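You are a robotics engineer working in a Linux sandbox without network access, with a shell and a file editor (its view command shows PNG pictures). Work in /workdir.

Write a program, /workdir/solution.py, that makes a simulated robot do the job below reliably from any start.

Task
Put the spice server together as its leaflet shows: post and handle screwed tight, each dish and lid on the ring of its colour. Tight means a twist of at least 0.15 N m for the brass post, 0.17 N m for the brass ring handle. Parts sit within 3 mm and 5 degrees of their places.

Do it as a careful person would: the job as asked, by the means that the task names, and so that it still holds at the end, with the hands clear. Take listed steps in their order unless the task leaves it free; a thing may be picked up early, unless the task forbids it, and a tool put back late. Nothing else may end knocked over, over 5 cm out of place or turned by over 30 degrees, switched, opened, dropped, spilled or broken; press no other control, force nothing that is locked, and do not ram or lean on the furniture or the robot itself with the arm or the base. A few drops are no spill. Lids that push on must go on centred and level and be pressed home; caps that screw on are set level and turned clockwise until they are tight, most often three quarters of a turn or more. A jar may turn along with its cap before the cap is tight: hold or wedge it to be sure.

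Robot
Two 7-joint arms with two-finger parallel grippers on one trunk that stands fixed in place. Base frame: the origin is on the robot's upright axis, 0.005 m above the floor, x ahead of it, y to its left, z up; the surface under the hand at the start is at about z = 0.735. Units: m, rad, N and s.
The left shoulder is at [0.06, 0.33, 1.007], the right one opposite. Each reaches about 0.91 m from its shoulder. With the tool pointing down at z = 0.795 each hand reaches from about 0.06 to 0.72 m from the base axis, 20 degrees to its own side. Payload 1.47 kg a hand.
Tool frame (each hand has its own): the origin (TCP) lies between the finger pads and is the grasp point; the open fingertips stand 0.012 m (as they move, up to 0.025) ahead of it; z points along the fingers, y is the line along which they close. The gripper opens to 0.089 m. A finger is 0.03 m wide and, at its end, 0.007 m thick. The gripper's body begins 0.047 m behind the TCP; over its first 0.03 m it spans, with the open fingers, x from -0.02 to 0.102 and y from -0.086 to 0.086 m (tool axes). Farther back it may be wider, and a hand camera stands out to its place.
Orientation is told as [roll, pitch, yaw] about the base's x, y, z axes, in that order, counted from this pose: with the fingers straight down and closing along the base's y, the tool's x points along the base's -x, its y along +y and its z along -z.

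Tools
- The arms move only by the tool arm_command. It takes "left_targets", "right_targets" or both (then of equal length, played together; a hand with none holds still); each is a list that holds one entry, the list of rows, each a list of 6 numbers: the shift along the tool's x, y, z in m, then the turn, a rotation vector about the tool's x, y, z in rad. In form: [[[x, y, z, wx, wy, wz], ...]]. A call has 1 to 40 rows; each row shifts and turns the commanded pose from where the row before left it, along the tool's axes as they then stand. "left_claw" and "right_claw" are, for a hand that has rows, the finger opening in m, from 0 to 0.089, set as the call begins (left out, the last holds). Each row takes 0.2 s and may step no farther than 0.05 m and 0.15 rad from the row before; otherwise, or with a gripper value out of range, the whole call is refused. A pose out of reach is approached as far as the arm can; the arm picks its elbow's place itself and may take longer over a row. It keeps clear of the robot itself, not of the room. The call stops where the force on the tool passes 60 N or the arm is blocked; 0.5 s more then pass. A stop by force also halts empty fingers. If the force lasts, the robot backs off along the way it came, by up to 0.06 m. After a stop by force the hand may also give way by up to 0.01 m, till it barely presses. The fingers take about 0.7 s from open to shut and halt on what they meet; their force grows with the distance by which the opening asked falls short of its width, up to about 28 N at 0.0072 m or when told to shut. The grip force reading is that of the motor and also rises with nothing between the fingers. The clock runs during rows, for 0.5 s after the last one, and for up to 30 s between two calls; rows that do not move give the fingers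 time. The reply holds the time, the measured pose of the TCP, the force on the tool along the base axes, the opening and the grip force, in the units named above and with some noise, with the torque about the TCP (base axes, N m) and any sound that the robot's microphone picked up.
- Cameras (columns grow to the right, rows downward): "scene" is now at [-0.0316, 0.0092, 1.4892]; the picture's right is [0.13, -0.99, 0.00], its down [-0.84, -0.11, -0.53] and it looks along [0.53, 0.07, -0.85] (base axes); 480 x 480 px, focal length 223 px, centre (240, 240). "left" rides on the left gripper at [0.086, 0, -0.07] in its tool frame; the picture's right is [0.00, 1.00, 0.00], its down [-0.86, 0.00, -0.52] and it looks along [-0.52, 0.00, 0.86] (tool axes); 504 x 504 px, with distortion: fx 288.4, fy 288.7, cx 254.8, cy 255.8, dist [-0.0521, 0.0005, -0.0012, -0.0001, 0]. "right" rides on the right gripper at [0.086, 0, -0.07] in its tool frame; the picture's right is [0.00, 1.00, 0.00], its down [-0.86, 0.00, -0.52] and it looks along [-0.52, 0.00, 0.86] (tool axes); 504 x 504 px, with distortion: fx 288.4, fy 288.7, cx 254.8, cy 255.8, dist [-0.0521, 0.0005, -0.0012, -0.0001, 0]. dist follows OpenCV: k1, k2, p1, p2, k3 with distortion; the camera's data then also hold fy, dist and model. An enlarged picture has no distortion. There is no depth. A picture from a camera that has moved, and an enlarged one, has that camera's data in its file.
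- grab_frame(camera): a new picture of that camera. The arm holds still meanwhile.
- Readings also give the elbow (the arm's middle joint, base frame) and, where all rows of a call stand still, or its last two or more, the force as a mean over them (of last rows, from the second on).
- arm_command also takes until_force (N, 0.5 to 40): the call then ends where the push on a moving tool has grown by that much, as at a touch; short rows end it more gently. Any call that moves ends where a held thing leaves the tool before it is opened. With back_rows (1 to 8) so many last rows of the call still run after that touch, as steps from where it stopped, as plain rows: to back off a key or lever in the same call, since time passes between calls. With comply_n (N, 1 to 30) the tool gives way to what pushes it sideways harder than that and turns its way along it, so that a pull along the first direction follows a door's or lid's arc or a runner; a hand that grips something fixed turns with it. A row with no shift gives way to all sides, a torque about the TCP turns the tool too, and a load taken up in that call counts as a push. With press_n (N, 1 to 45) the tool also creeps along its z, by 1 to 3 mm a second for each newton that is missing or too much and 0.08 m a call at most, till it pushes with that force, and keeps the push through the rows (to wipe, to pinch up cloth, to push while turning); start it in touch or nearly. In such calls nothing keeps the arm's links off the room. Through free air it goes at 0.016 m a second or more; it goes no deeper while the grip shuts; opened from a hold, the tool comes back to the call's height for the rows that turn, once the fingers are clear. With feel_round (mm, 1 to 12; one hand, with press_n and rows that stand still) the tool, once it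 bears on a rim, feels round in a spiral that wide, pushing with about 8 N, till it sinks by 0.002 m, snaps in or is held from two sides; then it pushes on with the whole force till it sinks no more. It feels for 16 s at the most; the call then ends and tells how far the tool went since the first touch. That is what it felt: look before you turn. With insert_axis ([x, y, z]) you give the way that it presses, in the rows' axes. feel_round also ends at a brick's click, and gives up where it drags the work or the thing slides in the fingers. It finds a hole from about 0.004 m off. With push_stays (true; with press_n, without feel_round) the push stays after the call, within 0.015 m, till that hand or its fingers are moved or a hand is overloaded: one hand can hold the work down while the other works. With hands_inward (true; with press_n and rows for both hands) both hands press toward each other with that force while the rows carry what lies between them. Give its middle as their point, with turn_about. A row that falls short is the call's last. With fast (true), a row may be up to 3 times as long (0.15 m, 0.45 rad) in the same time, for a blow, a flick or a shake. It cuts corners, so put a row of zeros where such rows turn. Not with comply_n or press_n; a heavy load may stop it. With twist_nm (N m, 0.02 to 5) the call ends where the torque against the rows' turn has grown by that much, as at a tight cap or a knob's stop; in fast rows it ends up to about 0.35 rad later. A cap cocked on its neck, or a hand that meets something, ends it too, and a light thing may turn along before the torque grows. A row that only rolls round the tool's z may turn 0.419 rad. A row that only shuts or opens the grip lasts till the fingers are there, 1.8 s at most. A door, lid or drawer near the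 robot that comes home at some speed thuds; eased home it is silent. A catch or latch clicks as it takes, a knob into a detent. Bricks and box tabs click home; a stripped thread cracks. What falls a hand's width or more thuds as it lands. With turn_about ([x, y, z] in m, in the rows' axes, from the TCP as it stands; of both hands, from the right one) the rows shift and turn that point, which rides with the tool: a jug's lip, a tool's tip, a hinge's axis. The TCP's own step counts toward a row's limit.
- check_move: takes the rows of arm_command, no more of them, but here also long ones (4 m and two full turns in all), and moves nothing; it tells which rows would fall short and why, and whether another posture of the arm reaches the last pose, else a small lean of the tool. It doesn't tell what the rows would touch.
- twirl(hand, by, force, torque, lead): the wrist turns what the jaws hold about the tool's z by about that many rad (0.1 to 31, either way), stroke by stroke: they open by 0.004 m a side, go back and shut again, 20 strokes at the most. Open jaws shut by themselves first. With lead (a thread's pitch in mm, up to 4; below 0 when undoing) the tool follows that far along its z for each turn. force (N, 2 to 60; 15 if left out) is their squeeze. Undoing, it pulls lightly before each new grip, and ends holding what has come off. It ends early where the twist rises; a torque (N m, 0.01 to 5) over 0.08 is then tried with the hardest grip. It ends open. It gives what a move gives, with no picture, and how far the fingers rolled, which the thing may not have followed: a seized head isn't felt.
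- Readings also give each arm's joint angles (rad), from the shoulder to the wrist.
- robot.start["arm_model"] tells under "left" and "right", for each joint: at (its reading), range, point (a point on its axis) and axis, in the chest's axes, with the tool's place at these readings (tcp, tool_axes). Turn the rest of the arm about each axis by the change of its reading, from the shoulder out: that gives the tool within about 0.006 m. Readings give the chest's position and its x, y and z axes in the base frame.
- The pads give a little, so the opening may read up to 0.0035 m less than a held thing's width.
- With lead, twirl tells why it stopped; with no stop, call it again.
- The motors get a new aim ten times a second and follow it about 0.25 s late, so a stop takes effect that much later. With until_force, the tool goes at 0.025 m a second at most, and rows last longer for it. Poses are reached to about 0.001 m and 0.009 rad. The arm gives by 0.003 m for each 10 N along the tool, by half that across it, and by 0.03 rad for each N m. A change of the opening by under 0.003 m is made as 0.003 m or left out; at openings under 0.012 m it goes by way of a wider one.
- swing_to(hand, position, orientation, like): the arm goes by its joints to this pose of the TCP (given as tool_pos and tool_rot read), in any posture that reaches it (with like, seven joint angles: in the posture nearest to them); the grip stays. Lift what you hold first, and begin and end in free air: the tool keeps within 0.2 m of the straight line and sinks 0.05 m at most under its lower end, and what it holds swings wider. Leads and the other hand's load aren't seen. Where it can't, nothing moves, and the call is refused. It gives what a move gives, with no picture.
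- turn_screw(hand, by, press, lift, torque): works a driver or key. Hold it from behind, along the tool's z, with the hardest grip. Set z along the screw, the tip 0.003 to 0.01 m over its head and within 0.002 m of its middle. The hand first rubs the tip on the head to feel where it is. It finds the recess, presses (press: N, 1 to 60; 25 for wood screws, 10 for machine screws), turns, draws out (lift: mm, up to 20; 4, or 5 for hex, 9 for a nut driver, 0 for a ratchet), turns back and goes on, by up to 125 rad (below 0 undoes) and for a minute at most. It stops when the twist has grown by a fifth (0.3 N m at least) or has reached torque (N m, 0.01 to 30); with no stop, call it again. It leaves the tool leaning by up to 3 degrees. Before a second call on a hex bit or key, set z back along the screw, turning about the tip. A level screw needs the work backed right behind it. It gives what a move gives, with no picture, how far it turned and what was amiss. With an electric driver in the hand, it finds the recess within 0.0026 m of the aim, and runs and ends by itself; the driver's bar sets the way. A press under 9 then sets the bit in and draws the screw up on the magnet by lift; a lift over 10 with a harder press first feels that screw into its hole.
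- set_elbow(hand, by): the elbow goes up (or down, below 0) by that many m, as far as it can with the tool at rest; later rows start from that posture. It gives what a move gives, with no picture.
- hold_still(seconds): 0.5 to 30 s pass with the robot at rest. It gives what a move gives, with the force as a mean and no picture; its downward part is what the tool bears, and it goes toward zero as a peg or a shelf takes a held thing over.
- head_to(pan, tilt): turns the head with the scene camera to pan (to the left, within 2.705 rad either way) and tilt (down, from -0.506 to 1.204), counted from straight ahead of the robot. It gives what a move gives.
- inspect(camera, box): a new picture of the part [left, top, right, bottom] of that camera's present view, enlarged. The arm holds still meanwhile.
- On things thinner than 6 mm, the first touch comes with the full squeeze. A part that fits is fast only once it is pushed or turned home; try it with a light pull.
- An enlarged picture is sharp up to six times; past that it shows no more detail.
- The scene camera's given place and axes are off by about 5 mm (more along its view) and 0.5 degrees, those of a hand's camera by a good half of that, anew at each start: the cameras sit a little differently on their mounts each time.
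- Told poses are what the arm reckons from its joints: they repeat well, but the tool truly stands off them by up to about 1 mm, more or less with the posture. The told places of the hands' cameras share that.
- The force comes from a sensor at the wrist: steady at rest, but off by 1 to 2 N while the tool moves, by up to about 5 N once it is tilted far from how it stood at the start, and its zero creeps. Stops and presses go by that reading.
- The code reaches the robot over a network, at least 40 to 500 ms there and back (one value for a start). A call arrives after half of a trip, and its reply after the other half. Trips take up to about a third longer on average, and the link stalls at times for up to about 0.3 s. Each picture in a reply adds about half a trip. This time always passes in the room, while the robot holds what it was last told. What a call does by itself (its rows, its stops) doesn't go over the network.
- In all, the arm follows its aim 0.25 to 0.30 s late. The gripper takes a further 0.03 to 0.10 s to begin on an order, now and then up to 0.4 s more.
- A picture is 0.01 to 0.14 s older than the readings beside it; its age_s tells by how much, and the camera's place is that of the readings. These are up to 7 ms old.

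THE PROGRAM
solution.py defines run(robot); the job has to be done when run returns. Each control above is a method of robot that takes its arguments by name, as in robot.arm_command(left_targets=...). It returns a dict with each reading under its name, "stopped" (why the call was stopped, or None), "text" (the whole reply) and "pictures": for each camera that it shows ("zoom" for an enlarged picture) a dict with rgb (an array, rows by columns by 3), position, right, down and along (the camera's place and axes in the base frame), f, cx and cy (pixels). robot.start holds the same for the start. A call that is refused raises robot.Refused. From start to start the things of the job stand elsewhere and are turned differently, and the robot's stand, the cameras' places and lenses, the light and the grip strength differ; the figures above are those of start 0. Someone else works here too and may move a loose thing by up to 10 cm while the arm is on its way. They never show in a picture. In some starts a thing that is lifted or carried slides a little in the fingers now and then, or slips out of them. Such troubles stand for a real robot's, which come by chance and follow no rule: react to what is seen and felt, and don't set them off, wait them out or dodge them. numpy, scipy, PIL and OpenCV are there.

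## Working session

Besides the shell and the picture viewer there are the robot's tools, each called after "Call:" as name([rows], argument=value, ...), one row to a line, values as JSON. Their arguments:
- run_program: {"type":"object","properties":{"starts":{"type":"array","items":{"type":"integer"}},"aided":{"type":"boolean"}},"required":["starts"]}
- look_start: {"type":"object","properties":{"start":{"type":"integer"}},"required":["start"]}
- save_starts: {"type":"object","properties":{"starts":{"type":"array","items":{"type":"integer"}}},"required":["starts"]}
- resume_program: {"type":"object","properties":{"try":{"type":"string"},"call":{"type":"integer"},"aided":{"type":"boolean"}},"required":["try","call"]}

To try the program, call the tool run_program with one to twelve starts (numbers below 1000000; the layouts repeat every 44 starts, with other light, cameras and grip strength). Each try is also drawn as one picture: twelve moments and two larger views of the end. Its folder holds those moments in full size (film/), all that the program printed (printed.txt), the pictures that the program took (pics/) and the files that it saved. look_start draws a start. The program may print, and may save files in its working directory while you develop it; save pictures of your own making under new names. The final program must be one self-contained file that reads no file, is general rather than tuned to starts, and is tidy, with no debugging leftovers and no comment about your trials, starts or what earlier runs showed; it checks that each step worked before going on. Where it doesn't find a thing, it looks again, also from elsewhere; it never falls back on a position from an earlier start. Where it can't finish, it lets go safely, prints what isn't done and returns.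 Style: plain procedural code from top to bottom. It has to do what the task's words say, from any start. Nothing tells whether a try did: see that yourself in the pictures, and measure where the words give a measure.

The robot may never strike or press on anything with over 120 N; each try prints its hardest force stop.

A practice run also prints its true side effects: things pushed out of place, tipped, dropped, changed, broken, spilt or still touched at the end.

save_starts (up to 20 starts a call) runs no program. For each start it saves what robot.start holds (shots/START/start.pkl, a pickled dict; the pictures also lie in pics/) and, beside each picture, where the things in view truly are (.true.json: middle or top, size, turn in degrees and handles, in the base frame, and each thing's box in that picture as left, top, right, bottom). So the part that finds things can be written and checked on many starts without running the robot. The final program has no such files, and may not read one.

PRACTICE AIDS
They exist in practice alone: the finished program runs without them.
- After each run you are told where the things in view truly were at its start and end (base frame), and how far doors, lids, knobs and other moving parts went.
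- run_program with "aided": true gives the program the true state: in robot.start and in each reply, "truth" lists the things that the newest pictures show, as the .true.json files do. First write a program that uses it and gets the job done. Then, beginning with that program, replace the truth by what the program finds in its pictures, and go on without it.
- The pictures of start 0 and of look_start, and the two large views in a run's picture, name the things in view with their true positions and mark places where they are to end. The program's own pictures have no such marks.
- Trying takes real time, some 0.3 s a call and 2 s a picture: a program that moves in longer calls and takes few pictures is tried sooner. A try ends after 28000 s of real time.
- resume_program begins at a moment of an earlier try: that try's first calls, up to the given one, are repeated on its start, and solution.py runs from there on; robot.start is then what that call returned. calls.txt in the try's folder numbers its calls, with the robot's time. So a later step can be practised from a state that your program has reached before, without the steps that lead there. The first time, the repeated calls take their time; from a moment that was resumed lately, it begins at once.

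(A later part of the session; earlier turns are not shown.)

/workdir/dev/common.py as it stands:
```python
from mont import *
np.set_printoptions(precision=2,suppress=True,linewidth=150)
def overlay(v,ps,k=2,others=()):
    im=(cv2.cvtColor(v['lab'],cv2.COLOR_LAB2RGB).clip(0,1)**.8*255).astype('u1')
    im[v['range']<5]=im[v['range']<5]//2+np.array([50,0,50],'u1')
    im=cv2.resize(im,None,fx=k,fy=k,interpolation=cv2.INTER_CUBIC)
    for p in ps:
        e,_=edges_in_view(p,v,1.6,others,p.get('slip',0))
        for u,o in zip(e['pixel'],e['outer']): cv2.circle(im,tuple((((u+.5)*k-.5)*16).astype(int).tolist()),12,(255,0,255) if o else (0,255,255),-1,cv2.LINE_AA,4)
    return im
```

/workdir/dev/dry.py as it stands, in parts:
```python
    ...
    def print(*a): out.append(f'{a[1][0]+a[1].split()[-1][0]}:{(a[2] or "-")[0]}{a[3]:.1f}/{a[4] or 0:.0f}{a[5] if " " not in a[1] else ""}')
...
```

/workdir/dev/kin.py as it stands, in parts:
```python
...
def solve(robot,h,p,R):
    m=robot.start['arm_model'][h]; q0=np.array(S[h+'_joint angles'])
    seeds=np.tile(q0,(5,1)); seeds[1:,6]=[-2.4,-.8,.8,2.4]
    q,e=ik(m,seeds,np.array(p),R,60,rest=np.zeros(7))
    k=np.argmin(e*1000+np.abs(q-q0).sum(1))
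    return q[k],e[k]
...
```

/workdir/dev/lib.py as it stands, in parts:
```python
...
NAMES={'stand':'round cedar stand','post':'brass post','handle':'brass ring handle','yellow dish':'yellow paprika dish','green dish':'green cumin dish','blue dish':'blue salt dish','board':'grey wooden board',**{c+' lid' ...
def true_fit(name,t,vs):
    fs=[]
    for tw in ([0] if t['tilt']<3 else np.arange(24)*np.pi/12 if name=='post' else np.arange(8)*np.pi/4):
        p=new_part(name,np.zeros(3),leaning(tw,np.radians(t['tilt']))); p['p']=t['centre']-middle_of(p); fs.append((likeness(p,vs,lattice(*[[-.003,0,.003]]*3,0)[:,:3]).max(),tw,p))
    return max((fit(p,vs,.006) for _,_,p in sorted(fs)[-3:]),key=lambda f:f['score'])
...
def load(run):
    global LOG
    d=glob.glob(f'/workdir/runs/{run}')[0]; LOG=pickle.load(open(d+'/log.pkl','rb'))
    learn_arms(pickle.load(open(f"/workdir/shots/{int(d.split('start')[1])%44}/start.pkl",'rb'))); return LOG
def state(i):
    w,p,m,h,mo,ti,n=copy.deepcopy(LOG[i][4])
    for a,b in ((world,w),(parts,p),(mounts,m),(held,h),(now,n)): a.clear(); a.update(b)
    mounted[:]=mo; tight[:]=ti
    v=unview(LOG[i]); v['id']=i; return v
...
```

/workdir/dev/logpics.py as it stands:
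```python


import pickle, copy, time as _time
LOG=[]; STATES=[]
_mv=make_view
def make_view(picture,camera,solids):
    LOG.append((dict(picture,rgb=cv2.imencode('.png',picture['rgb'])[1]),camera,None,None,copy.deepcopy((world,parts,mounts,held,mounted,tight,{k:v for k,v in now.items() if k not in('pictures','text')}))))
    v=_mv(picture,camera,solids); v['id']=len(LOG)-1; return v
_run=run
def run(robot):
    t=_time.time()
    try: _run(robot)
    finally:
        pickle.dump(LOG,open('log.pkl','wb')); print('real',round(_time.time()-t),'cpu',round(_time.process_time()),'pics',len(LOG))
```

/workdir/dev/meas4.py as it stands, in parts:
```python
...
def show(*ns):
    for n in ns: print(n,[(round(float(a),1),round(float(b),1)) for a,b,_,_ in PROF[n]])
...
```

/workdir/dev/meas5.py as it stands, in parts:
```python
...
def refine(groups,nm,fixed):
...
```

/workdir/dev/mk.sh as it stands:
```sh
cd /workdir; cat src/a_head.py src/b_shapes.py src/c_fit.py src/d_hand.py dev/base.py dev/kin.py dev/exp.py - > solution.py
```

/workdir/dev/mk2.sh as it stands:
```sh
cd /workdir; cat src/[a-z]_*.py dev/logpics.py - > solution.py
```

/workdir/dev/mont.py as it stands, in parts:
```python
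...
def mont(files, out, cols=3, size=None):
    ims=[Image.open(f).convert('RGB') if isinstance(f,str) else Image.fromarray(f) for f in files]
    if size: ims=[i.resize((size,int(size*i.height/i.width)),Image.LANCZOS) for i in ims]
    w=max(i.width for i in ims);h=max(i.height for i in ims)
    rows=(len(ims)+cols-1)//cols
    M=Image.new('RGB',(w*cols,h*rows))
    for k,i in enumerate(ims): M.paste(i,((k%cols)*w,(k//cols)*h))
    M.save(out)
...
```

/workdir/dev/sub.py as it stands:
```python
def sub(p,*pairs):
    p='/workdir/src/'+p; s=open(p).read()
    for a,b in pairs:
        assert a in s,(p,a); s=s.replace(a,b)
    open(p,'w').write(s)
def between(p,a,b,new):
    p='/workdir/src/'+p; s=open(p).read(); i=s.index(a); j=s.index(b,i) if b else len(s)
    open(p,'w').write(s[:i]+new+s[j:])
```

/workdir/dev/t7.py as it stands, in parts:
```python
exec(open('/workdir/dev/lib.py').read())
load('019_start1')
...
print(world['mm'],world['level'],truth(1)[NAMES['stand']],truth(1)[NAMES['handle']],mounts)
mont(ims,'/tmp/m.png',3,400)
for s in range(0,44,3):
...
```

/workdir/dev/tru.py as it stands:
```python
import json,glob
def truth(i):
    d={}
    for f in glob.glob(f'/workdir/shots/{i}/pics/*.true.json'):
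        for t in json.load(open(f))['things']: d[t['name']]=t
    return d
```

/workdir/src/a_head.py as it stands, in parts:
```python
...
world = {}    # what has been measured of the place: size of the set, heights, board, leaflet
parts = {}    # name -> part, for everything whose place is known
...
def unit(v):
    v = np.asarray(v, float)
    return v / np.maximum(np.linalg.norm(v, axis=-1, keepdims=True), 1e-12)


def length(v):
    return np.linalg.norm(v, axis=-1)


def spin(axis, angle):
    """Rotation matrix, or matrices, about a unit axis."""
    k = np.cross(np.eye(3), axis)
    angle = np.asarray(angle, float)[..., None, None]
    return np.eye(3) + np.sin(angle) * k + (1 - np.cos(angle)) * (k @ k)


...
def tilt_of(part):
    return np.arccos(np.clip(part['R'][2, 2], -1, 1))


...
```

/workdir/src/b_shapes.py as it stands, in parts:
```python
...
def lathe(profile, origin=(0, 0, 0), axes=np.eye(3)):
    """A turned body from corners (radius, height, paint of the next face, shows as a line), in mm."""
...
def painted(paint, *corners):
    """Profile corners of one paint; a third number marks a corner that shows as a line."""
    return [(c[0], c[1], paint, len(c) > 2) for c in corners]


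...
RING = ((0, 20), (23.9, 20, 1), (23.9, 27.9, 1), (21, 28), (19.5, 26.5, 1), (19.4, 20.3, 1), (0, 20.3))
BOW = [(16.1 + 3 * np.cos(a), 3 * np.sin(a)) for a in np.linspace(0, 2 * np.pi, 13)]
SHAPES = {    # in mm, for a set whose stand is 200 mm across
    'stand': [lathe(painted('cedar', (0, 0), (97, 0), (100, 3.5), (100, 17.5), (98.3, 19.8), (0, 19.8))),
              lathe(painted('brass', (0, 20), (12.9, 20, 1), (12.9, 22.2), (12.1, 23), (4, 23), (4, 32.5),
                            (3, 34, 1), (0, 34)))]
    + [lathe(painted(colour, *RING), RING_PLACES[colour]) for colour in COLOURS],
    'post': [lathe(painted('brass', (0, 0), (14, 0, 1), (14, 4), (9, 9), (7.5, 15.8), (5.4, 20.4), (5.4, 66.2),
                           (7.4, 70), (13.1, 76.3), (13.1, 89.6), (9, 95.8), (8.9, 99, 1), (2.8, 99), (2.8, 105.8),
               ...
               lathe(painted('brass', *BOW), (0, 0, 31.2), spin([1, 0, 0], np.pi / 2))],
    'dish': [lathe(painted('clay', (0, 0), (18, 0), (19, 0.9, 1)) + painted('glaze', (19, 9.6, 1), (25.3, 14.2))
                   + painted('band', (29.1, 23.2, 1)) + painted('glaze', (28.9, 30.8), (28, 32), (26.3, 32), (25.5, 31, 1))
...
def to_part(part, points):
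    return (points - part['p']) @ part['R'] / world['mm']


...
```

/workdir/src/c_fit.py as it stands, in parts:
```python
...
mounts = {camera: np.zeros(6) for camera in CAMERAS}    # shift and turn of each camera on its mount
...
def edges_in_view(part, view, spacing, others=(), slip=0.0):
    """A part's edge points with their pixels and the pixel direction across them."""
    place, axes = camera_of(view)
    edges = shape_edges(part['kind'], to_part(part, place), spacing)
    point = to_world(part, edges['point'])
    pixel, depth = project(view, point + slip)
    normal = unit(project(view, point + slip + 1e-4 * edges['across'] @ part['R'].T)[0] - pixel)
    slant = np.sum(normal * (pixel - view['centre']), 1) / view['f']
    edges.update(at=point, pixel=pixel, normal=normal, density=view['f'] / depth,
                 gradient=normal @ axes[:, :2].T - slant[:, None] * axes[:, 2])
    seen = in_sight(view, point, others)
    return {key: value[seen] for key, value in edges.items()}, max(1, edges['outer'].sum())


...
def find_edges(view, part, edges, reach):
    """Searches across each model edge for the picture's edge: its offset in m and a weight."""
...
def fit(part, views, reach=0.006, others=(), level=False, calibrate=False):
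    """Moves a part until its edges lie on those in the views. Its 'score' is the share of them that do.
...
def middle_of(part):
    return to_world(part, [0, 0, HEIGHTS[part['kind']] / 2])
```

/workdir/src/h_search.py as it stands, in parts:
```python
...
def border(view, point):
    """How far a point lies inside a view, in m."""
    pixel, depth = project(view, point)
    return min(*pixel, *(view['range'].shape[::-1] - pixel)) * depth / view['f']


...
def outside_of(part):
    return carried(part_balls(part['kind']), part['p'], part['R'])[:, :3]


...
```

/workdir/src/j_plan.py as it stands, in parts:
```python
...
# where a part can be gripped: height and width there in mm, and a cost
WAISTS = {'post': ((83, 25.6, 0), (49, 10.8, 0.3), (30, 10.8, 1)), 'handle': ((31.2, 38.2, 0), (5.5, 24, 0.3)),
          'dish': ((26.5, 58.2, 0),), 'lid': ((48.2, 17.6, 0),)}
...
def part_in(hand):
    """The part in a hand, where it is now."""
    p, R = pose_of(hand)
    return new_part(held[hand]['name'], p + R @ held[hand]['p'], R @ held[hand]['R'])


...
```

```bash
cd /workdir && cat > dev/meas6.py <<'E'
exec(open('/workdir/dev/lib.py').read())
G=[]
for s in (1,17):
    load(f'020_start{s}')
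    for name,ids in (('handle',range(11,17)),('post',range(17,23))):
        vs=[state(i) for i in ids]; t=truth(s)[NAMES[name]]
        G.append(dict(name=name,p=true_fit(name,t,vs),v=vs,mm=world['mm'],m=copy.deepcopy(mounts),t=t,level=world['level']))
def use(g):
    world['mm']=g['mm']
    for k in mounts: mounts[k][:]=g['m'][k]
th=np.array([12,0,10.9,6,15.2,16.1,3,31.2])
def build(th):
    rc,z0,z1,rn,z2,Rr,r,zc=th
    SHAPES['handle']=[lathe(painted('brass',(0,z0),(rc,z0,1),(rc,z1,1),(rn,z2),(0,z2))),lathe(painted('brass',*[(Rr+r*np.cos(a),r*np.sin(a)) for a in np.linspace(0,2*np.pi,13)]),(0,0,zc),spin([1,0,0],np.pi/2))]
def report():
    ims=[]
    for g in G:
        use(g); f=g['p']=fit(g['p'],g['v'],.0015); print(g['name'],round(f['score'],2),1e3*(middle_of(f)-g['t']['centre']),round(1e3*(outside_of(f)[:,2].min()-g['level']),1),round(np.degrees(tilt_of(f)),1),round(abs(f['slips']).max()*1e3,2))
        print('  single',np.array([1e3*((middle_of(fit(f,[v],.003))-middle_of(f))@unit(f['p']-v['told'])) for v in g['v']]))
        ims.append(overlay(g['v'][0],[dict(f,slip=f['slips'][0])],2))
    return ims
report()
H=[g for g in G if g['name']=='handle']
for it in range(8):
    A=[];b=[];W=[];k=0
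    for gi,g_ in enumerate(H):
        use(g_); part=g_['p']=fit(g_['p'],g_['v'],.0015)
        for v,sl in zip(g_['v'],part['slips']):
            e,_=edges_in_view(part,v,.8,(),sl); off,w=find_edges(v,part,e,.0012)
            l=to_part(part,e['at']); g=e['gradient']@part['R']; row=np.zeros((len(l),8+36+6))
            rad=np.hypot(l[:,0],l[:,1]); gr=(g[:,:2]*l[:,:2]).sum(1)/rad.clip(1e-6)
            c=l-[0,0,th[7]]; u=unit(c*[1,0,1]); tube=c-th[5]*u; ring=abs(length(tube)-th[6])<.15
            row[ring,5]=(g*u).sum(1)[ring]; row[ring,6]=(g*unit(tube)).sum(1)[ring]; row[ring,7]=g[ring,2]
            col=~ring&(l[:,2]<th[2]+.01); t=(l[:,2]-th[1])/(th[2]-th[1]); row[col,0]=gr[col]; row[col,1]=(g[:,2]*(1-t))[col]; row[col,2]=(g[:,2]*t)[col]
            ne=~ring&~col; t=(l[:,2]-th[2])/(th[4]-th[2]); row[ne,0]=(gr*(1-t))[ne]; row[ne,2]=(g[:,2]*(1-t))[ne]; row[ne,3]=(gr*t)[ne]; row[ne,4]=(g[:,2]*t)[ne]
            row[:,8+3*k:11+3*k]=g; k+=1; row[:,44+3*gi:47+3*gi]=g
            A.append(row);b.append(off/world['mm']);W.append(w)
    A,b,W=map(np.concatenate,(A,b,W)); st=np.r_[np.full(8,1.),np.full(36,30.),np.full(6,.1)]; st[1]=1e9; x=np.zeros(50)
    for i in range(5):
        t=W/(1+((b-A@x)/.4)**2)**2; x=np.linalg.solve((A.T*t)@A+np.diag(st),(A.T*t)@b)
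    th+=x[:8]; build(th)
print(th)
mont(report(),'/tmp/m.png',2,500)
E
python3 dev/meas6.py
```

```text
handle 0.91 [-0.74 -0.35 -1.1 ] -1.3 104.1 0.99
  single [2.24 3.51 2.35 2.52 2.62 2.19]
post 0.94 [-0.55  0.13 -1.03] -1.2 90.8 0.8
  single [3.87 1.76 1.59 0.98 0.71 0.64]
handle 0.95 [-0.61  0.28 -1.07] -1.5 104.0 1.09
  single [2.41 1.93 2.23 2.49 3.09 3.18]
post 0.94 [ 0.18 -0.2  -1.06] -1.1 90.7 0.72
  single [0.7  0.89 0.49 0.9  0.84 0.27]
[11.99  0.   10.49  6.24 14.7  15.82  2.92 30.78]
handle 0.97 [-0.19 -0.26 -0.32] -0.3 104.0 0.26
  single [-0.19  1.13  0.21  0.19  0.39 -0.13]
post 0.94 [-0.55  0.12 -1.02] -1.2 90.8 0.8
  single [3.9  1.8  1.59 0.98 0.7  0.66]
handle 0.96 [-0.2   0.07 -0.11] -0.4 103.9 0.17
  single [ 0.39 -0.25  0.14  0.19 -0.    0.98]
post 0.94 [ 0.18 -0.2  -1.06] -1.1 90.7 0.72
  single [0.73 0.87 0.47 0.86 0.84 0.26]
```

View /tmp/m.png

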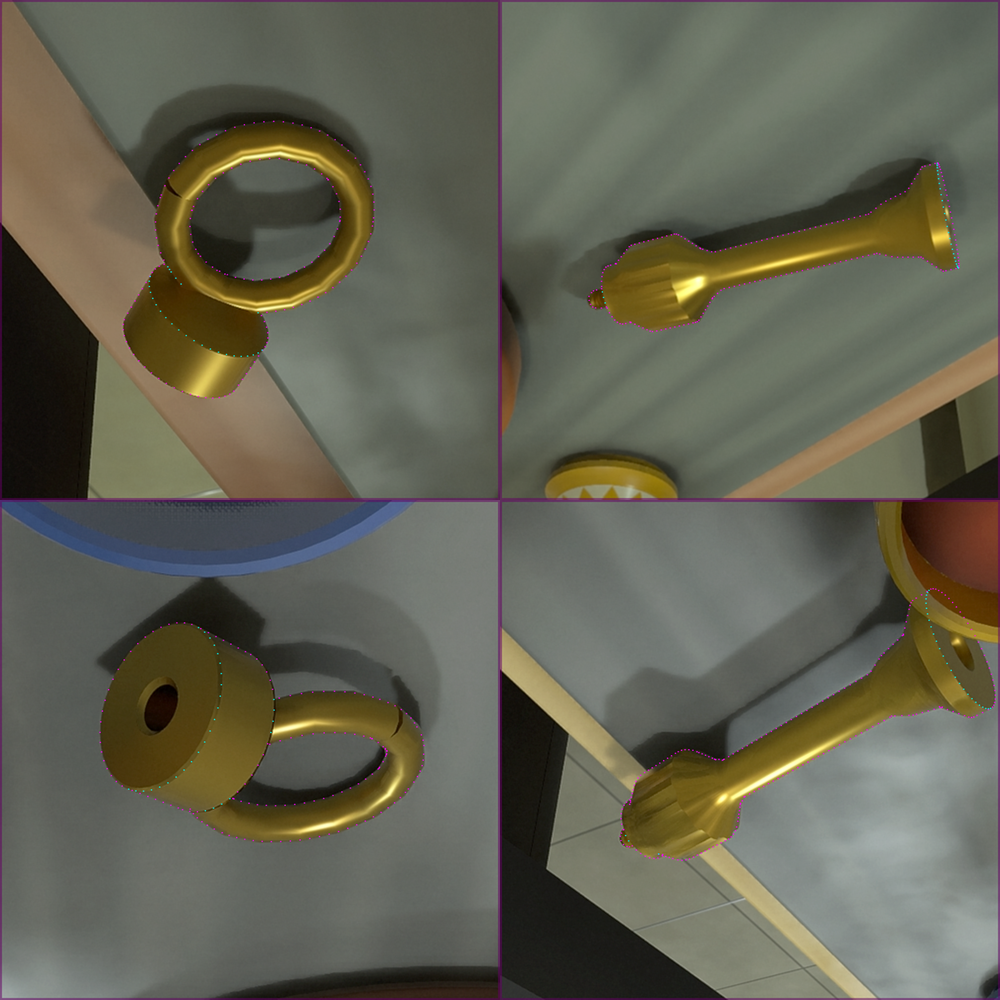

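```bash
cd /workdir && cat > dev/meas7.py <<'E'
src=open('/workdir/dev/meas5.py').read(); exec(src[:src.index('build()\nGS')])
PROF={'post':[[*c,p,l] for c,p,l in zip(SHAPES['post'][0]['corners'],SHAPES['post'][0]['paints'],SHAPES['post'][0]['lines'])]}
G=[]
for s in (1,17):
    load(f'020_start{s}')
    vs=[state(i) for i in range(17,23)]; t=truth(s)[NAMES['post']]
    G.append(dict(p=true_fit('post',t,vs),v=vs,mm=world['mm'],m=copy.deepcopy(mounts),t=t,level=world['level']))
for it in range(10):
    refine(G,'post',[(0,1),(1,1)])
    for g in G: use(g); g['p']=fit(g['p'],g['v'],.0015)
print([(round(float(a),1),round(float(b),1)) for a,b,_,_ in PROF['post']])
for g in G:
    use(g); f=g['p']; print(f['score'],1e3*(middle_of(f)-g['t']['centre']),round(1e3*(outside_of(f)[:,2].min()-g['level']),1),np.degrees(tilt_of(f)),abs(f['slips']).max()*1e3)
    print('  single',np.array([1e3*((middle_of(fit(f,[v],.003))-middle_of(f))@unit(f['p']-v['told'])) for v in g['v']]))
E
python3 dev/meas7.py
```

```text
[(0.0, 0.0), (13.9, 0.0), (13.9, 4.0), (9.0, 9.0), (7.5, 15.7), (5.4, 20.3), (5.4, 65.8), (7.4, 69.5), (13.0, 75.6), (13.0, 88.9), (9.0, 95.4), (8.9, 98.3), (2.7, 98.9), (2.8, 105.8), (1.7, 107.4), (0.0, 107.4)]
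0.9446713464983564 [-0.3   0.28 -0.45] -0.5 90.76093293458612 0.20895409330328646
  single [ 2.87  0.49  0.41  0.05 -0.23 -0.13]
0.9539665433475729 [ 0.02 -0.28 -0.32] -0.2 90.70192471302923 0.14305467202375854
  single [-0.14 -0.34 -0.16 -0.01  0.02 -0.31]
```

```bash
cd /workdir && python3 - <<'E'
exec(open('dev/sub.py').read())
between('b_shapes.py',"    'post': [lathe","    'dish': [lathe","""    'post': [lathe(painted('brass', (0, 0), (13.9, 0, 1), (13.9, 4), (9, 9), (7.5, 15.7), (5.4, 20.3), (5.4, 65.8),
                           (7.4, 69.5), (13, 75.6), (13, 88.9), (9, 95.4), (8.9, 98.4, 1), (2.8, 98.5), (2.8, 105.8),
                           (1.7, 107.4), (0, 107.4)))],
    'handle': [lathe(painted('brass', (0, 0), (12, 0, 1), (12, 10.5, 1), (6.2, 14.7), (0, 14.7))),
               lathe(painted('brass', *BOW), (0, 0, 30.8), spin([1, 0, 0], np.pi / 2))],
""")
sub('b_shapes.py',("(16.1 + 3 * np.cos(a), 3 * np.sin(a))","(15.8 + 2.9 * np.cos(a), 2.9 * np.sin(a))"))
sub('j_plan.py',("((31.2, 38.2, 0), (5.5, 24, 0.3))","((30.8, 38.2, 0), (5.3, 24, 0.3))"))
E
sh dev/mk2.sh </dev/null
```

```text
(no output)
```

Call:
run_program(starts=[1,17])

```text
start 1: the program ran to its end; ended at 522 s after 310 calls; force stops 0; side effects: server loop is still touched; picture: runs/021_start1/film.png
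truly, at the start (base frame, m): round cedar stand middle [0.535, 0.117, 0.761], turned -97.0 degrees; blue salt dish middle [0.55, 0.354, 0.76], turned -87.0 degrees; small blue cone lid middle [0.556, -0.145, 0.77], turned 20.0 degrees; green cumin dish middle [0.67, 0.344, 0.76], turned 27.0 degrees; small green cone lid middle [0.407, -0.122, 0.77], turned 138.0 degrees; yellow paprika dish middle [0.421, 0.393, 0.76], turned -129.0 degrees; small yellow cone lid middle [0.384, 0.161, 0.77], turned 50.0 degrees; brass post middle [0.408, -0.001, 0.758], turned 50.0 degrees; brass ring handle middle [0.366, 0.291, 0.753], turned 119.0 degrees; grey wooden board middle [0.493, 0.123, 0.739], turned -97.0 degrees
truly, at the end (base frame, m): round cedar stand middle [0.535, 0.117, 0.761], turned -109.0 degrees; blue salt dish middle [0.55, 0.354, 0.76], turned -87.0 degrees; small blue cone lid middle [0.556, -0.145, 0.77], turned 20.0 degrees; green cumin dish middle [0.67, 0.344, 0.76], turned 27.0 degrees; yellow paprika dish middle [0.421, 0.393, 0.76], turned -129.0 degrees; small yellow cone lid middle [0.384, 0.161, 0.77], turned 50.0 degrees; brass post middle [0.535, 0.117, 0.817], turned 125.0 degrees; brass ring handle middle [0.534, 0.116, 0.898], turned 57.0 degrees; grey wooden board middle [0.493, 0.123, 0.739], turned -97.0 degrees; spice server leaflet middle [0.869, 0.091, 0.866], turned -90.0 degrees; red napkin middle [0.717, -0.224, 0.758], its own corners [[0.775, -0.139, 0.735], [0.698, -0.192, 0.734], [0.689, -0.335, 0.734], [0.775, -0.191, 0.734]], 17% lying open
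handle 0.99 1.0 1.0 [ 0. -0.  0.] 0.0 39
    refit handle 0.96 1.0 1.0 [-0.1  0.1  0.1] 1.2 40
    refit handle 0.98 1.0 2.0 [ 0. -0. -0.] 0.4 40
    refit handle 0.97 0.87 0.71 [0.6 0.2 0.2] 1.8 41
Trying again: the handle's seat is out of reach.
survey 371.0 {'stand': 0.0, 'post': 0.0, 'handle': 0.82, 'yellow dish': 0.57, 'green dish': 0.49, 'blue dish': 0.42, 'yellow lid': 0.77, 'green lid': 0.66, 'blue lid': 0.53} ['post']
handle 371.0
  plan handle left 3.4 104.0 (36, 50)
    refit handle 0.96 1.0 1.0 [-0.6  0.6  0.6] 1.5 48
    refit handle 0.95 1.0 1.0 [-0.   0.  -0.2] 0.6 48
    refit handle 0.98 0.99 1.0 [ 0.2 -0.2 -0.5] 1.4 49
    refit handle 0.95 1.0 2.0 [-0.2  0.1  0.1] 0.3 49
    refit handle 0.99 0.98 0.84 [-0.1  0.3  0.3] 0.5 50
    refit stand 0.0 0.0 0.0 [0. 0. 0.] 0.0 53
Trying again: the stand is not where it was.
survey 423.1 {'stand': 0.0, 'post': 0.0, 'handle': 0.77, 'yellow dish': 0.56, 'green dish': 0.55, 'blue dish': 0.4, 'yellow lid': 0.8, 'green lid': 0.67, 'blue lid': 0.52} ['post']
handle 423.1
  plan handle None inf None None
  plan handle right 1.29 -91.0 (22, 36)
    refit handle 0.99 0.98 1.0 [-0.6  0.4 -0.4] 2.3 60
    refit handle 0.99 0.98 1.0 [-0. -0. -0.] 0.0 60
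    refit handle 0.98 0.98 1.0 [ 0.1  0.1 -0.3] 0.2 61
    refit handle 0.98 0.98 2.0 [-0.  -0.   0.1] 0.1 61
    refit handle 0.99 0.95 0.41 [-0.2 -0.1 -0.2] 0.3 62
  plan handle None inf None None
  plan handle right 1.82 -65.0 (22, 36)
    refit handle 0.99 0.98 1.0 [ 1.2 -0.3  0.9] 4.8 63
    refit handle 0.99 0.98 1.0 [0. 0. 0.] 0.0 63
    refit handle 0.98 0.99 1.0 [-0.2 -0.   0. ] 0.2 64
    refit handle 0.99 0.98 2.0 [ 0.1  0.  -0. ] 0.1 64
    refit handle 0.95 0.92 0.39 [-0.6 -0.   0.6] 0.6 65
  plan handle right 3.02 104.0 (36, 50)
    refit handle 0.96 0.93 1.0 [-0.9  0.2 -0.8] 4.8 66
    refit handle 0.96 0.93 1.0 [ 0.  0. -0.] 0.0 66
    refit handle 0.98 0.96 1.0 [ 0.3 -0.1 -0.2] 1.0 67
    refit handle 0.98 0.94 2.0 [-0.1  0.   0.1] 0.4 67
    refit handle 1.0 0.95 0.84 [ 0.2 -0.1 -0.2] 0.8 68
    refit stand 0.65 0.59 0.63 [-2.7 -2.8  4.1] 0.2 71
    refit post 0.9 0.98 0.34 [ 3.6  0.7 -2.9] 0.0 71
    refit handle 0.93 0.94 1.49 [ 0.4 -0.4 -1.1] 1.4 71
   line up [ 0.2  1.6 45.3] 1.3
    refit stand 0.87 0.75 0.53 [ 0.6  0.1 -0.6] 0.1 74
    refit post 0.35 0.89 0.43 [-9.4  8.3 12.1] 0.0 74
Trying again: the post is not where it was.
Not done: handle, yellow dish, green dish, blue dish, yellow lid, green lid, blue lid
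real 567 cpu 54 pics 75

start 17: the program ran to its end; ended at 727 s after 411 calls; force stops 0; side effects: server lid yellow is still touched; picture: runs/021_start17/film.png
truly, at the start (base frame, m): round cedar stand middle [0.542, 0.001, 0.76], turned -14.0 degrees; blue salt dish middle [0.493, 0.273, 0.759], turned -134.0 degrees; small blue cone lid middle [0.363, -0.076, 0.771], turned 177.0 degrees; green cumin dish middle [0.62, 0.194, 0.759], turned -50.0 degrees; small green cone lid middle [0.45, -0.219, 0.771], turned 93.0 degrees; yellow paprika dish middle [0.423, 0.181, 0.759], turned -35.0 degrees; small yellow cone lid middle [0.337, -0.198, 0.771], turned -138.0 degrees; brass post middle [0.338, 0.131, 0.757], turned -169.0 degrees; brass ring handle middle [0.503, 0.183, 0.751], turned 44.0 degrees; red napkin middle [0.731, -0.295, 0.755], its own corners [[0.78, -0.204, 0.732], [0.709, -0.265, 0.731], [0.716, -0.408, 0.731], [0.786, -0.256, 0.731]], 17% lying open; crank knob middle [0.602, -0.468, 0.747], turned -91.0 degrees; grey wooden board middle [0.469, 0.023, 0.736], turned -91.0 degrees; hopper cover middle [0.707, -0.465, 0.74], turned -91.0 degrees; mill drawer middle [0.603, -0.563, 0.749], turned -91.0 degrees; grinding ring middle [0.726, -0.565, 0.74], turned -91.0 degrees
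truly, at the end (base frame, m): round cedar stand middle [0.543, 0.004, 0.76], turned -25.0 degrees; blue salt dish middle [0.504, 0.06, 0.781], turned 49.0 degrees; small blue cone lid middle [0.363, -0.076, 0.771], turned 177.0 degrees; green cumin dish middle [0.514, -0.058, 0.781], turned -50.0 degrees; small green cone lid middle [0.45, -0.219, 0.771], turned 93.0 degrees; yellow paprika dish middle [0.611, 0.01, 0.781], turned -34.0 degrees; small yellow cone lid middle [0.61, 0.009, 0.937], turned 133.0 degrees; brass post middle [0.543, 0.004, 0.825], turned 65.0 degrees; brass ring handle middle [0.543, 0.004, 0.9], turned -145.0 degrees; spice server leaflet middle [0.835, 0.035, 0.863], turned -100.0 degrees; grey wooden board middle [0.469, 0.023, 0.736], turned -91.0 degrees; red napkin middle [0.731, -0.295, 0.755], its own corners [[0.78, -0.204, 0.732], [0.709, -0.265, 0.731], [0.716, -0.408, 0.731], [0.786, -0.256, 0.731]], 17% lying open; green tea glass middle [0.813, 0.355, 0.777], turned -91.0 degrees
much as was asked; the commanded pose now lies on the row's line, as far along as the tool got
    refit blue dish 0.78 0.77 0.42 [ 0.1 -2.  -0.8] 0.6 80
   seated [ 0.4 -2.3 -1.1] 0.8
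    refit blue dish 0.69 0.78 0.83 [-0.1 -0.5 -0.5] 3.9 81
   released [ 0.3 -2.8 -1.6] 3.1
yellow lid 648.5
  plan yellow lid right 0.22 -13.0 (19, 33)
    refit yellow lid 0.83 0.9 1.0 [ 0.3  0.5 -0.9] 0.1 82
    refit yellow lid 0.83 0.9 1.0 [0. 0. 0.] 0.0 82
    refit yellow lid 0.78 0.9 1.0 [-0.2 -0.4 -0.1] 0.2 83
    refit yellow lid 0.82 0.9 2.0 [0.1 0.2 0.1] 0.2 83
    refit yellow lid 0.8 0.89 0.61 [ 0.9 -0.9 -0.1] 0.2 84
    refit stand 0.79 0.88 0.75 [-0.3  0.4  1.1] 0.1 87
    refit yellow dish 0.77 0.89 2.12 [-0.1 -0.2 -1.1] 0.0 87
    refit yellow lid 0.7 0.82 1.88 [0.4 0.7 0.4] 0.4 87
   line up [ 0.4  0.4 49.9] 0.3
    refit stand 0.75 0.88 0.94 [-0.   0.1 -0. ] 0.1 90
    refit yellow dish 0.51 0.67 1.28 [-0.3 -0.4  2.2] 0.0 90
    refit yellow lid 0.71 0.83 1.74 [-0.3  0.3 -0.1] 0.7 90
   line up [-0.8  0.2 -3.3] 0.9
   lowered [-0.3  0.  -2.4] None
    refit yellow lid 0.64 0.85 0.59 [ 2.1 -2.3 -1.7] 12.0 91
   seated [ 2.  -2.1 -3.7] 12.2
    refit stand 0.78 0.88 0.97 [ 0.1 -0.1 -0.1] 0.0 94
    refit yellow dish 0.57 0.68 1.37 [-0.9  0.3 -0.5] 0.0 94
    refit yellow lid 0.72 0.82 1.72 [-1.9  2.1  1.7] 11.9 94
   line up [ 0.8 -1.2  4.6] 0.3
    refit stand 0.78 0.89 0.94 [ 0.  -0.  -0.1] 0.0 97
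    refit yellow dish 0.58 0.67 1.33 [-1.   0.3 -0.5] 0.0 97
    refit yellow lid 0.69 0.82 1.75 [ 0.1  0.  -0.1] 0.0 97
   line up [ 0.2 -0.1  0.2] 0.3
   lowered [ 0.4  0.2 -2.1] None
    refit yellow lid 0.51 0.82 0.64 [ 2.5 -3.9 -1.4] 15.5 98
   seated [ 2.8 -3.8 -3.4] 15.0
    refit stand 0.77 0.88 0.93 [-0.   0.   0.1] 0.0 101
    refit yellow dish 0.54 0.67 1.32 [-0.1 -0.4  1.8] 0.0 101
    refit yellow lid 0.72 0.83 1.74 [-2.5  4.   1.4] 15.5 101
   line up [-0.8  0.9 -0. ] 0.5
    refit stand 0.77 0.88 0.97 [ 0.1 -0.1 -0. ] 0.0 104
    refit yellow dish 0.49 0.68 1.35 [-0.4 -0.5  1.3] 0.0 104
    refit yellow lid 0.65 0.83 1.74 [-0.4 -0.1 -0.1] 0.3 104
   line up [-0.3  0.4  0.5] 0.1
   lowered [-0.1 -0.4 -2.3] None
    refit yellow lid 0.52 0.83 0.64 [ 2.5 -3.4 -1.5] 14.5 105
   seated [ 2.6 -3.7 -3.4] 14.5
Trying again: the yellow lid does not go into its seat.
Trying again: the yellow lid can't be set down from this grip.
Trying again: the yellow lid can't be set down from this grip.
Not done: yellow lid, green lid, blue lid
real 845 cpu 63 pics 106
```

```bash
cd /workdir; for r in runs/021*; do echo $r; grep -v "turn \|turned" $r/printed.txt | cut -c1-150 | sed -n '/^handle/,$p' | head -70; done
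```

```text
runs/021_start1
handle 271.1
  plan handle None inf None None
  plan handle left 1.22 78.0 (22, 36)
    refit handle 0.91 0.99 1.0 [-1.4  1.2  0.5] 3.5 33
    refit handle 0.91 1.0 1.0 [0. 0. 0.] 0.1 33
    refit handle 0.94 0.99 1.0 [-0. -0.  0.] 1.2 34
    refit handle 0.91 0.99 2.0 [ 0.  0. -0.] 0.3 34
    refit handle 0.98 0.97 0.73 [ 0.5  0.7 -0.2] 0.7 35
  plan handle None inf None None
  plan handle left 0.97 91.0 (22, 36)
    refit handle 0.95 1.0 1.0 [-1.2  0.8  0.2] 4.2 36
    refit handle 0.96 1.0 1.0 [-0.  0. -0.] 0.0 36
    refit handle 0.96 0.99 1.0 [ 0.2 -0.3 -0.3] 1.2 37
    refit handle 0.95 1.0 2.0 [-0.1  0.1  0.1] 0.3 37
    refit handle 0.97 0.97 0.73 [ 0.1  0.2 -0.5] 0.6 38
  plan handle None inf None None
  plan handle left 1.13 104.0 (22, 36)
    refit handle 0.99 1.0 1.0 [ 0.5 -0.9 -0. ] 3.8 39
    refit handle 0.99 1.0 1.0 [ 0. -0.  0.] 0.0 39
    refit handle 0.96 1.0 1.0 [-0.1  0.1  0.1] 1.2 40
    refit handle 0.98 1.0 2.0 [ 0. -0. -0.] 0.4 40
    refit handle 0.97 0.87 0.71 [0.6 0.2 0.2] 1.8 41
Trying again: the handle's seat is out of reach.
survey 371.0 {'stand': 0.0, 'post': 0.0, 'handle': 0.82, 'yellow dish': 0.57, 'green dish': 0.49, 'blue dish': 0.42, 'yellow lid': 0.77, 'green lid': 
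handle 371.0
  plan handle left 3.4 104.0 (36, 50)
    refit handle 0.96 1.0 1.0 [-0.6  0.6  0.6] 1.5 48
    refit handle 0.95 1.0 1.0 [-0.   0.  -0.2] 0.6 48
    refit handle 0.98 0.99 1.0 [ 0.2 -0.2 -0.5] 1.4 49
    refit handle 0.95 1.0 2.0 [-0.2  0.1  0.1] 0.3 49
    refit handle 0.99 0.98 0.84 [-0.1  0.3  0.3] 0.5 50
    refit stand 0.0 0.0 0.0 [0. 0. 0.] 0.0 53
Trying again: the stand is not where it was.
survey 423.1 {'stand': 0.0, 'post': 0.0, 'handle': 0.77, 'yellow dish': 0.56, 'green dish': 0.55, 'blue dish': 0.4, 'yellow lid': 0.8, 'green lid': 0.
handle 423.1
  plan handle None inf None None
  plan handle right 1.29 -91.0 (22, 36)
    refit handle 0.99 0.98 1.0 [-0.6  0.4 -0.4] 2.3 60
    refit handle 0.99 0.98 1.0 [-0. -0. -0.] 0.0 60
    refit handle 0.98 0.98 1.0 [ 0.1  0.1 -0.3] 0.2 61
    refit handle 0.98 0.98 2.0 [-0.  -0.   0.1] 0.1 61
    refit handle 0.99 0.95 0.41 [-0.2 -0.1 -0.2] 0.3 62
  plan handle None inf None None
  plan handle right 1.82 -65.0 (22, 36)
    refit handle 0.99 0.98 1.0 [ 1.2 -0.3  0.9] 4.8 63
    refit handle 0.99 0.98 1.0 [0. 0. 0.] 0.0 63
    refit handle 0.98 0.99 1.0 [-0.2 -0.   0. ] 0.2 64
    refit handle 0.99 0.98 2.0 [ 0.1  0.  -0. ] 0.1 64
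    refit handle 0.95 0.92 0.39 [-0.6 -0.   0.6] 0.6 65
  plan handle right 3.02 104.0 (36, 50)
    refit handle 0.96 0.93 1.0 [-0.9  0.2 -0.8] 4.8 66
    refit handle 0.96 0.93 1.0 [ 0.  0. -0.] 0.0 66
    refit handle 0.98 0.96 1.0 [ 0.3 -0.1 -0.2] 1.0 67
    refit handle 0.98 0.94 2.0 [-0.1  0.   0.1] 0.4 67
    refit handle 1.0 0.95 0.84 [ 0.2 -0.1 -0.2] 0.8 68
    refit stand 0.65 0.59 0.63 [-2.7 -2.8  4.1] 0.2 71
    refit post 0.9 0.98 0.34 [ 3.6  0.7 -2.9] 0.0 71
    refit handle 0.93 0.94 1.49 [ 0.4 -0.4 -1.1] 1.4 71
   line up [ 0.2  1.6 45.3] 1.3
    refit stand 0.87 0.75 0.53 [ 0.6  0.1 -0.6] 0.1 74
    refit post 0.35 0.89 0.43 [-9.4  8.3 12.1] 0.0 74
Trying again: the post is not where it was.
Not done: handle, yellow dish, green dish, blue dish, yellow lid, green lid, blue lid
real 567 cpu 54 pics 75
runs/021_start17
handle 305.9
  plan handle right 1.88 -65.0 (41, 55)
    refit handle 0.93 0.93 1.0 [-0.1 -0.3 -0.7] 0.3 33
    refit handle 0.93 0.93 1.0 [-0.  0. -0.] 0.0 33
    refit handle 0.92 0.94 1.0 [-0.   0.2  0.2] 0.1 34
    refit handle 0.92 0.93 2.0 [ 0.  -0.1 -0.1] 0.0 34
    refit handle 0.9 0.92 0.88 [0.  0.2 0.1] 0.5 35
REFUSED right [ 0.6   0.89  0.07  1.05  0.63  1.35 -1.88] [0.19 0.63 0.   1.46 1.03 1.61 0.97] [[ 0.55467309 -0.01921422  0.96634617]] it found no way
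    refit stand 0.91 0.83 1.3 [-0.3  0.7  0.9] 0.0 38
    refit post 0.85 0.98 1.88 [-0.   0.1  0.1] 0.0 38
    refit handle 0.84 0.89 2.34 [0.  0.2 0.6] 0.2 38
   line up [-0.3 -0.3 45.7] 0.2
    refit stand 0.88 0.84 1.5 [ 0.1 -0.1 -0.2] 0.0 41
    refit post 0.87 0.98 2.39 [ 0.1 -0.1 -0.4] 0.0 41
    refit handle 0.86 0.92 2.35 [-0.1 -0.2  0.2] 0.5 41
   line up [0.5 0.8 1.4] 0.3
   lowered [-0.1 -0.1  4.2] stopped in row 10 (right hand): the force on the tool changed by as much as was asked; the commanded pose now lies on the 
    refit handle 0.94 0.92 0.84 [ 0.3 -0.2 -1. ] 0.4 42
   seated [ 0.2 -0.4  3.2] 0.0
    refit handle 0.96 0.97 1.0 [-0.2  0.4  0.3] 2.0 43
   released [ 0.1 -0.1  3. ] 0.8
    refit handle 0.99 0.99 1.0 [ 0.2 -0.4  0.7] 2.1 44
  strokes right 5.445427266222309 0.0
    refit handle 0.96 0.98 1.0 [-0.1  2.5 -0. ] 0.7 45
   screwed [ 0.2  2.  -0.6]
yellow dish 498.7
  plan yellow dish right 0.39 13.0 (62, 76)
    refit yellow dish 0.86 0.97 1.0 [-0.7 -0.  -0.4] 1.0 49
    refit yellow dish 0.86 0.97 1.0 [ 0. -0. -0.] 0.0 49
    refit yellow dish 0.79 0.96 1.0 [ 0.1 -0.4 -0.4] 0.3 50
    refit yellow dish 0.83 0.96 2.0 [-0.1  0.2  0.2] 0.2 50
    refit yellow dish 0.72 0.98 0.62 [ 0.6  0.  -0. ] 0.5 51
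    refit stand 0.89 0.82 1.53 [-0.3  0.8  0.7] 0.1 54
    refit yellow dish 0.8 0.87 1.61 [0.4 0.3 0.2] 0.2 54
   line up [ 0.5 -0.4 46.8] 0.2
    refit stand 0.88 0.82 1.47 [ 0.3 -0.3 -0.3] 0.0 57
    refit yellow dish 0.74 0.89 1.59 [-0.1  0.3 -0. ] 0.0 57
   line up [-0.5  1.  -0.1] 0.2
   lowered [ 0.   0.  -0.9] None
    refit yellow dish 0.8 0.92 0.62 [-0.8  0.2  0.2] 0.6 58
   seated [-0.9  0.2 -0.7] 0.7
    refit yellow dish 0.89 0.95 1.0 [-0.3  0.1  0.6] 0.6 59
   released [-1.3  0.4 -0.1] 1.1
green dish 547.0
  plan green dish right 0.88 -26.0 (62, 76)
    refit green dish 0.88 0.88 1.0 [ 0.  -0.7  0.1] 1.0 60
    refit green dish 0.9 0.88 1.0 [ 0.  0. -0.] 0.0 60
    refit green dish 0.83 0.76 1.0 [ 0.1 -0.2 -0.2] 0.0 61
    refit green dish 0.87 0.82 2.0 [-0.   0.1  0.1] 0.0 61
    refit green dish 0.85 0.71 0.68 [-0.1  0.9 -0.1] 0.1 62
    refit stand 0.85 0.84 1.69 [-0.2 -0.4 -0.6] 0.0 65
    refit green dish 0.79 0.68 1.56 [ 0.  -0.2 -0.1] 0.2 65
   line up [-0.1  0.6 47. ] 0.1
    refit stand 0.82 0.85 1.42 [ 0.6 -0.  -0.4] 0.1 68
    refit green dish 0.82 0.7 1.2 [ 0.1 -0.1  0.1] 0.2 68
   line up [-0.3 -0.5  0.5] 0.3
   lowered [-0.1 -0.1 -0. ] None
    refit green dish 0.72 0.6 0.49 [ 6.4 -0.1 -1.1] 1.8 69
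   seated [ 6.3 -0.2 -1.2] 1.8
    refit green dish 0.85 0.83 0.81 [-7.  -0.2  1.6] 1.8 70
   released [-0.7 -0.4  0.4] 0.1
blue dish 591.2
  plan blue dish right 0.83 -26.0 (62, 76)
    refit blue dish 0.87 0.96 1.0 [ 0.3 -0.5 -1.1] 0.6 71
    refit blue dish 0.87 0.96 1.0 [ 0. -0.  0.] 0.0 71
    refit blue dish 0.82 0.94 1.0 [-0.1  0.  -0.1] 0.1 72
    refit blue dish 0.85 0.95 2.0 [ 0.1 -0.   0.1] 0.0 72
    refit blue dish 0.9 0.84 0.68 [-0.5  0.9 -0.1] 0.1 73
REFUSED right [0.76 1.38 0.14 0.2  0.15 1.9  0.77] [ 0.85  0.83 -0.    1.12 -0.29  1.53 -0.67] [[0.50475084 0.0650453  0.86035494]] it found no way th
    refit stand 0.85 0.78 1.28 [-0.2  0.2  0.2] 0.1 76
```

```bash
cd /workdir && cat > dev/show.py <<'E'
exec(open('/workdir/dev/lib.py').read())
# usage: show.py run cols size id...   (overlay uses the state logged at the next picture group if id ends with +)
load(sys.argv[1]); ims=[]
for a in sys.argv[4:]:
    i=int(a.rstrip('+r')); v=state(i)
    ps=list(parts.values())+[part_in(h) for h in held]
    if a.endswith('r'): v['range'][:]=10; ims.append(overlay(v,[],2)); continue
    ps=[p for p in ps if border(v,middle_of(p))>-.1]
    im=overlay(v,[],2)
    for p in ps:
        e,_=edges_in_view(p,v,1.6,[o for o in ps if o is not p])
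        for u,o in zip(e['pixel'],e['outer']): cv2.circle(im,tuple((((u+.5)*2-.5)*16).astype(int).tolist()),20,(255,0,255) if o else (0,255,255),-1,cv2.LINE_AA,4)
    cv2.putText(im,f"{i} {v['camera']}",(10,40),0,1.3,(255,255,255),3); ims.append(im)
mont(ims,'/tmp/m.png',int(sys.argv[2]),int(sys.argv[3]))
E
python3 dev/show.py 021_start17 3 450 88 89 90 91r 92r 95r; grep -A70 "^handle" runs/021_start17/printed.txt | grep "turn" | cut -c1-250 | sed 's/stopped in row/S/; s/the commanded pose now lies on the row.s line, as far along as the tool got//'
```

```text
     turn 3.51 {'twist_nm': 0.08} None [ 0.05 -0.05 -0.03] [-0.1 -0.2  0. ] 0.0403 [543.    1.3 927.2] 1.916
    turned 3.51 3.506 [ 0.3 -0.5  3.1]
     turn -4.71 {} None [ 0.05 -0.09 -0.01] [-0.5 -0.3  0.3] 0.0543 [542.3   1.4 927.5] -2.583
     turn 4.71 {'twist_nm': 0.08} None [-0.01 -0.02  0.02] [0.3 0.5 0. ] 0.0065 [543.3   2.4 926.7] 1.93
    turned 8.22 4.715 [ 0.3 -0.5  2.3]
     turn -4.71 {} None [-0.07 -0.06 -0.02] [-0.3  0.4 -0.2] 0.0547 [544.5   1.1 927.5] -2.58
     turn 4.71 {'twist_nm': 0.08} None [ 0.   -0.05  0.02] [-0.2 -2.7  0.2] 0.0403 [5.426e+02 4.000e-01 9.253e+02] 1.932
    turned 12.94 4.718 [ 0.3 -0.5  1.5]
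     turn -4.71 {} None [-0.08 -0.04 -0.01] [-0.1  0.5 -0.1] 0.0543 [541.7   2.5 925.7] -2.576
     turn 4.7 {'twist_nm': 0.08} None [ 0.   -0.04  0.  ] [0.6 0.2 0.1] 0.0065 [544.2   1.4 924.8] 1.929
    turned 17.65 4.71 [ 0.3 -0.5  0.7]
     turn -4.71 {} None [ 0.02 -0.1   0.  ] [-0.6 -0.3 -0.5] 0.0543 [542.1   1.2 925.2] -2.574
     turn 4.71 {'twist_nm': 0.08} None [ 0.01 -0.08 -0.03] [ 0.2  0.3 -2.3] 0.0403 [543.4   1.5 924. ] 1.916
    turned 22.36 4.706 [ 0.3 -0.5 -0.1]
     turn -4.71 {} None [-0.03 -0.05 -0.01] [-0.2  0.2 -0.1] 0.0543 [543.1   2.  924.4] -2.576
     turn 4.71 {'twist_nm': 0.08} S 18 (right hand): the torque grew by the amount asked; the commanded pose is now the measured one [ 0.04 -0.06 -0.11] [ 0.2 -0.2  0.1] 0.0065 [544.2   2.6 923.2] -0.464
    turned 24.57 2.21 [ 0.3 -0.5 -0.5]
     turn -1.57 {} None [ 0.05 -0.03 -0.01] [ 0.  -0.4 -0.2] 0.0551 [542.1   1.6 923. ] -1.955
     turn 0.8 {'twist_nm': 0.25, 'press_n': 8} S 24 (right hand): the torque grew by the amount asked; the commanded pose is now the measured one [ 0.05 -0.04 -0.18] [0.4 0.1 0.5] 0.0403 [543.1   3.5 923.3] -1.55
    turned 25.57 0.428 [ 0.3 -0.5 -0.5]
     turn 0.8 {'twist_nm': 0.25, 'press_n': 8} S 3 (right hand): the torque grew by the amount asked; the commanded pose is now the measured one [ 0.04 -0.03 -0.2 ] [0.4 0.8 0.9] 0.0403 [543.9   2.7 923.7] -1.522
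    turned 26.57 0.022 [ 0.3 -0.5 -0.5]
```

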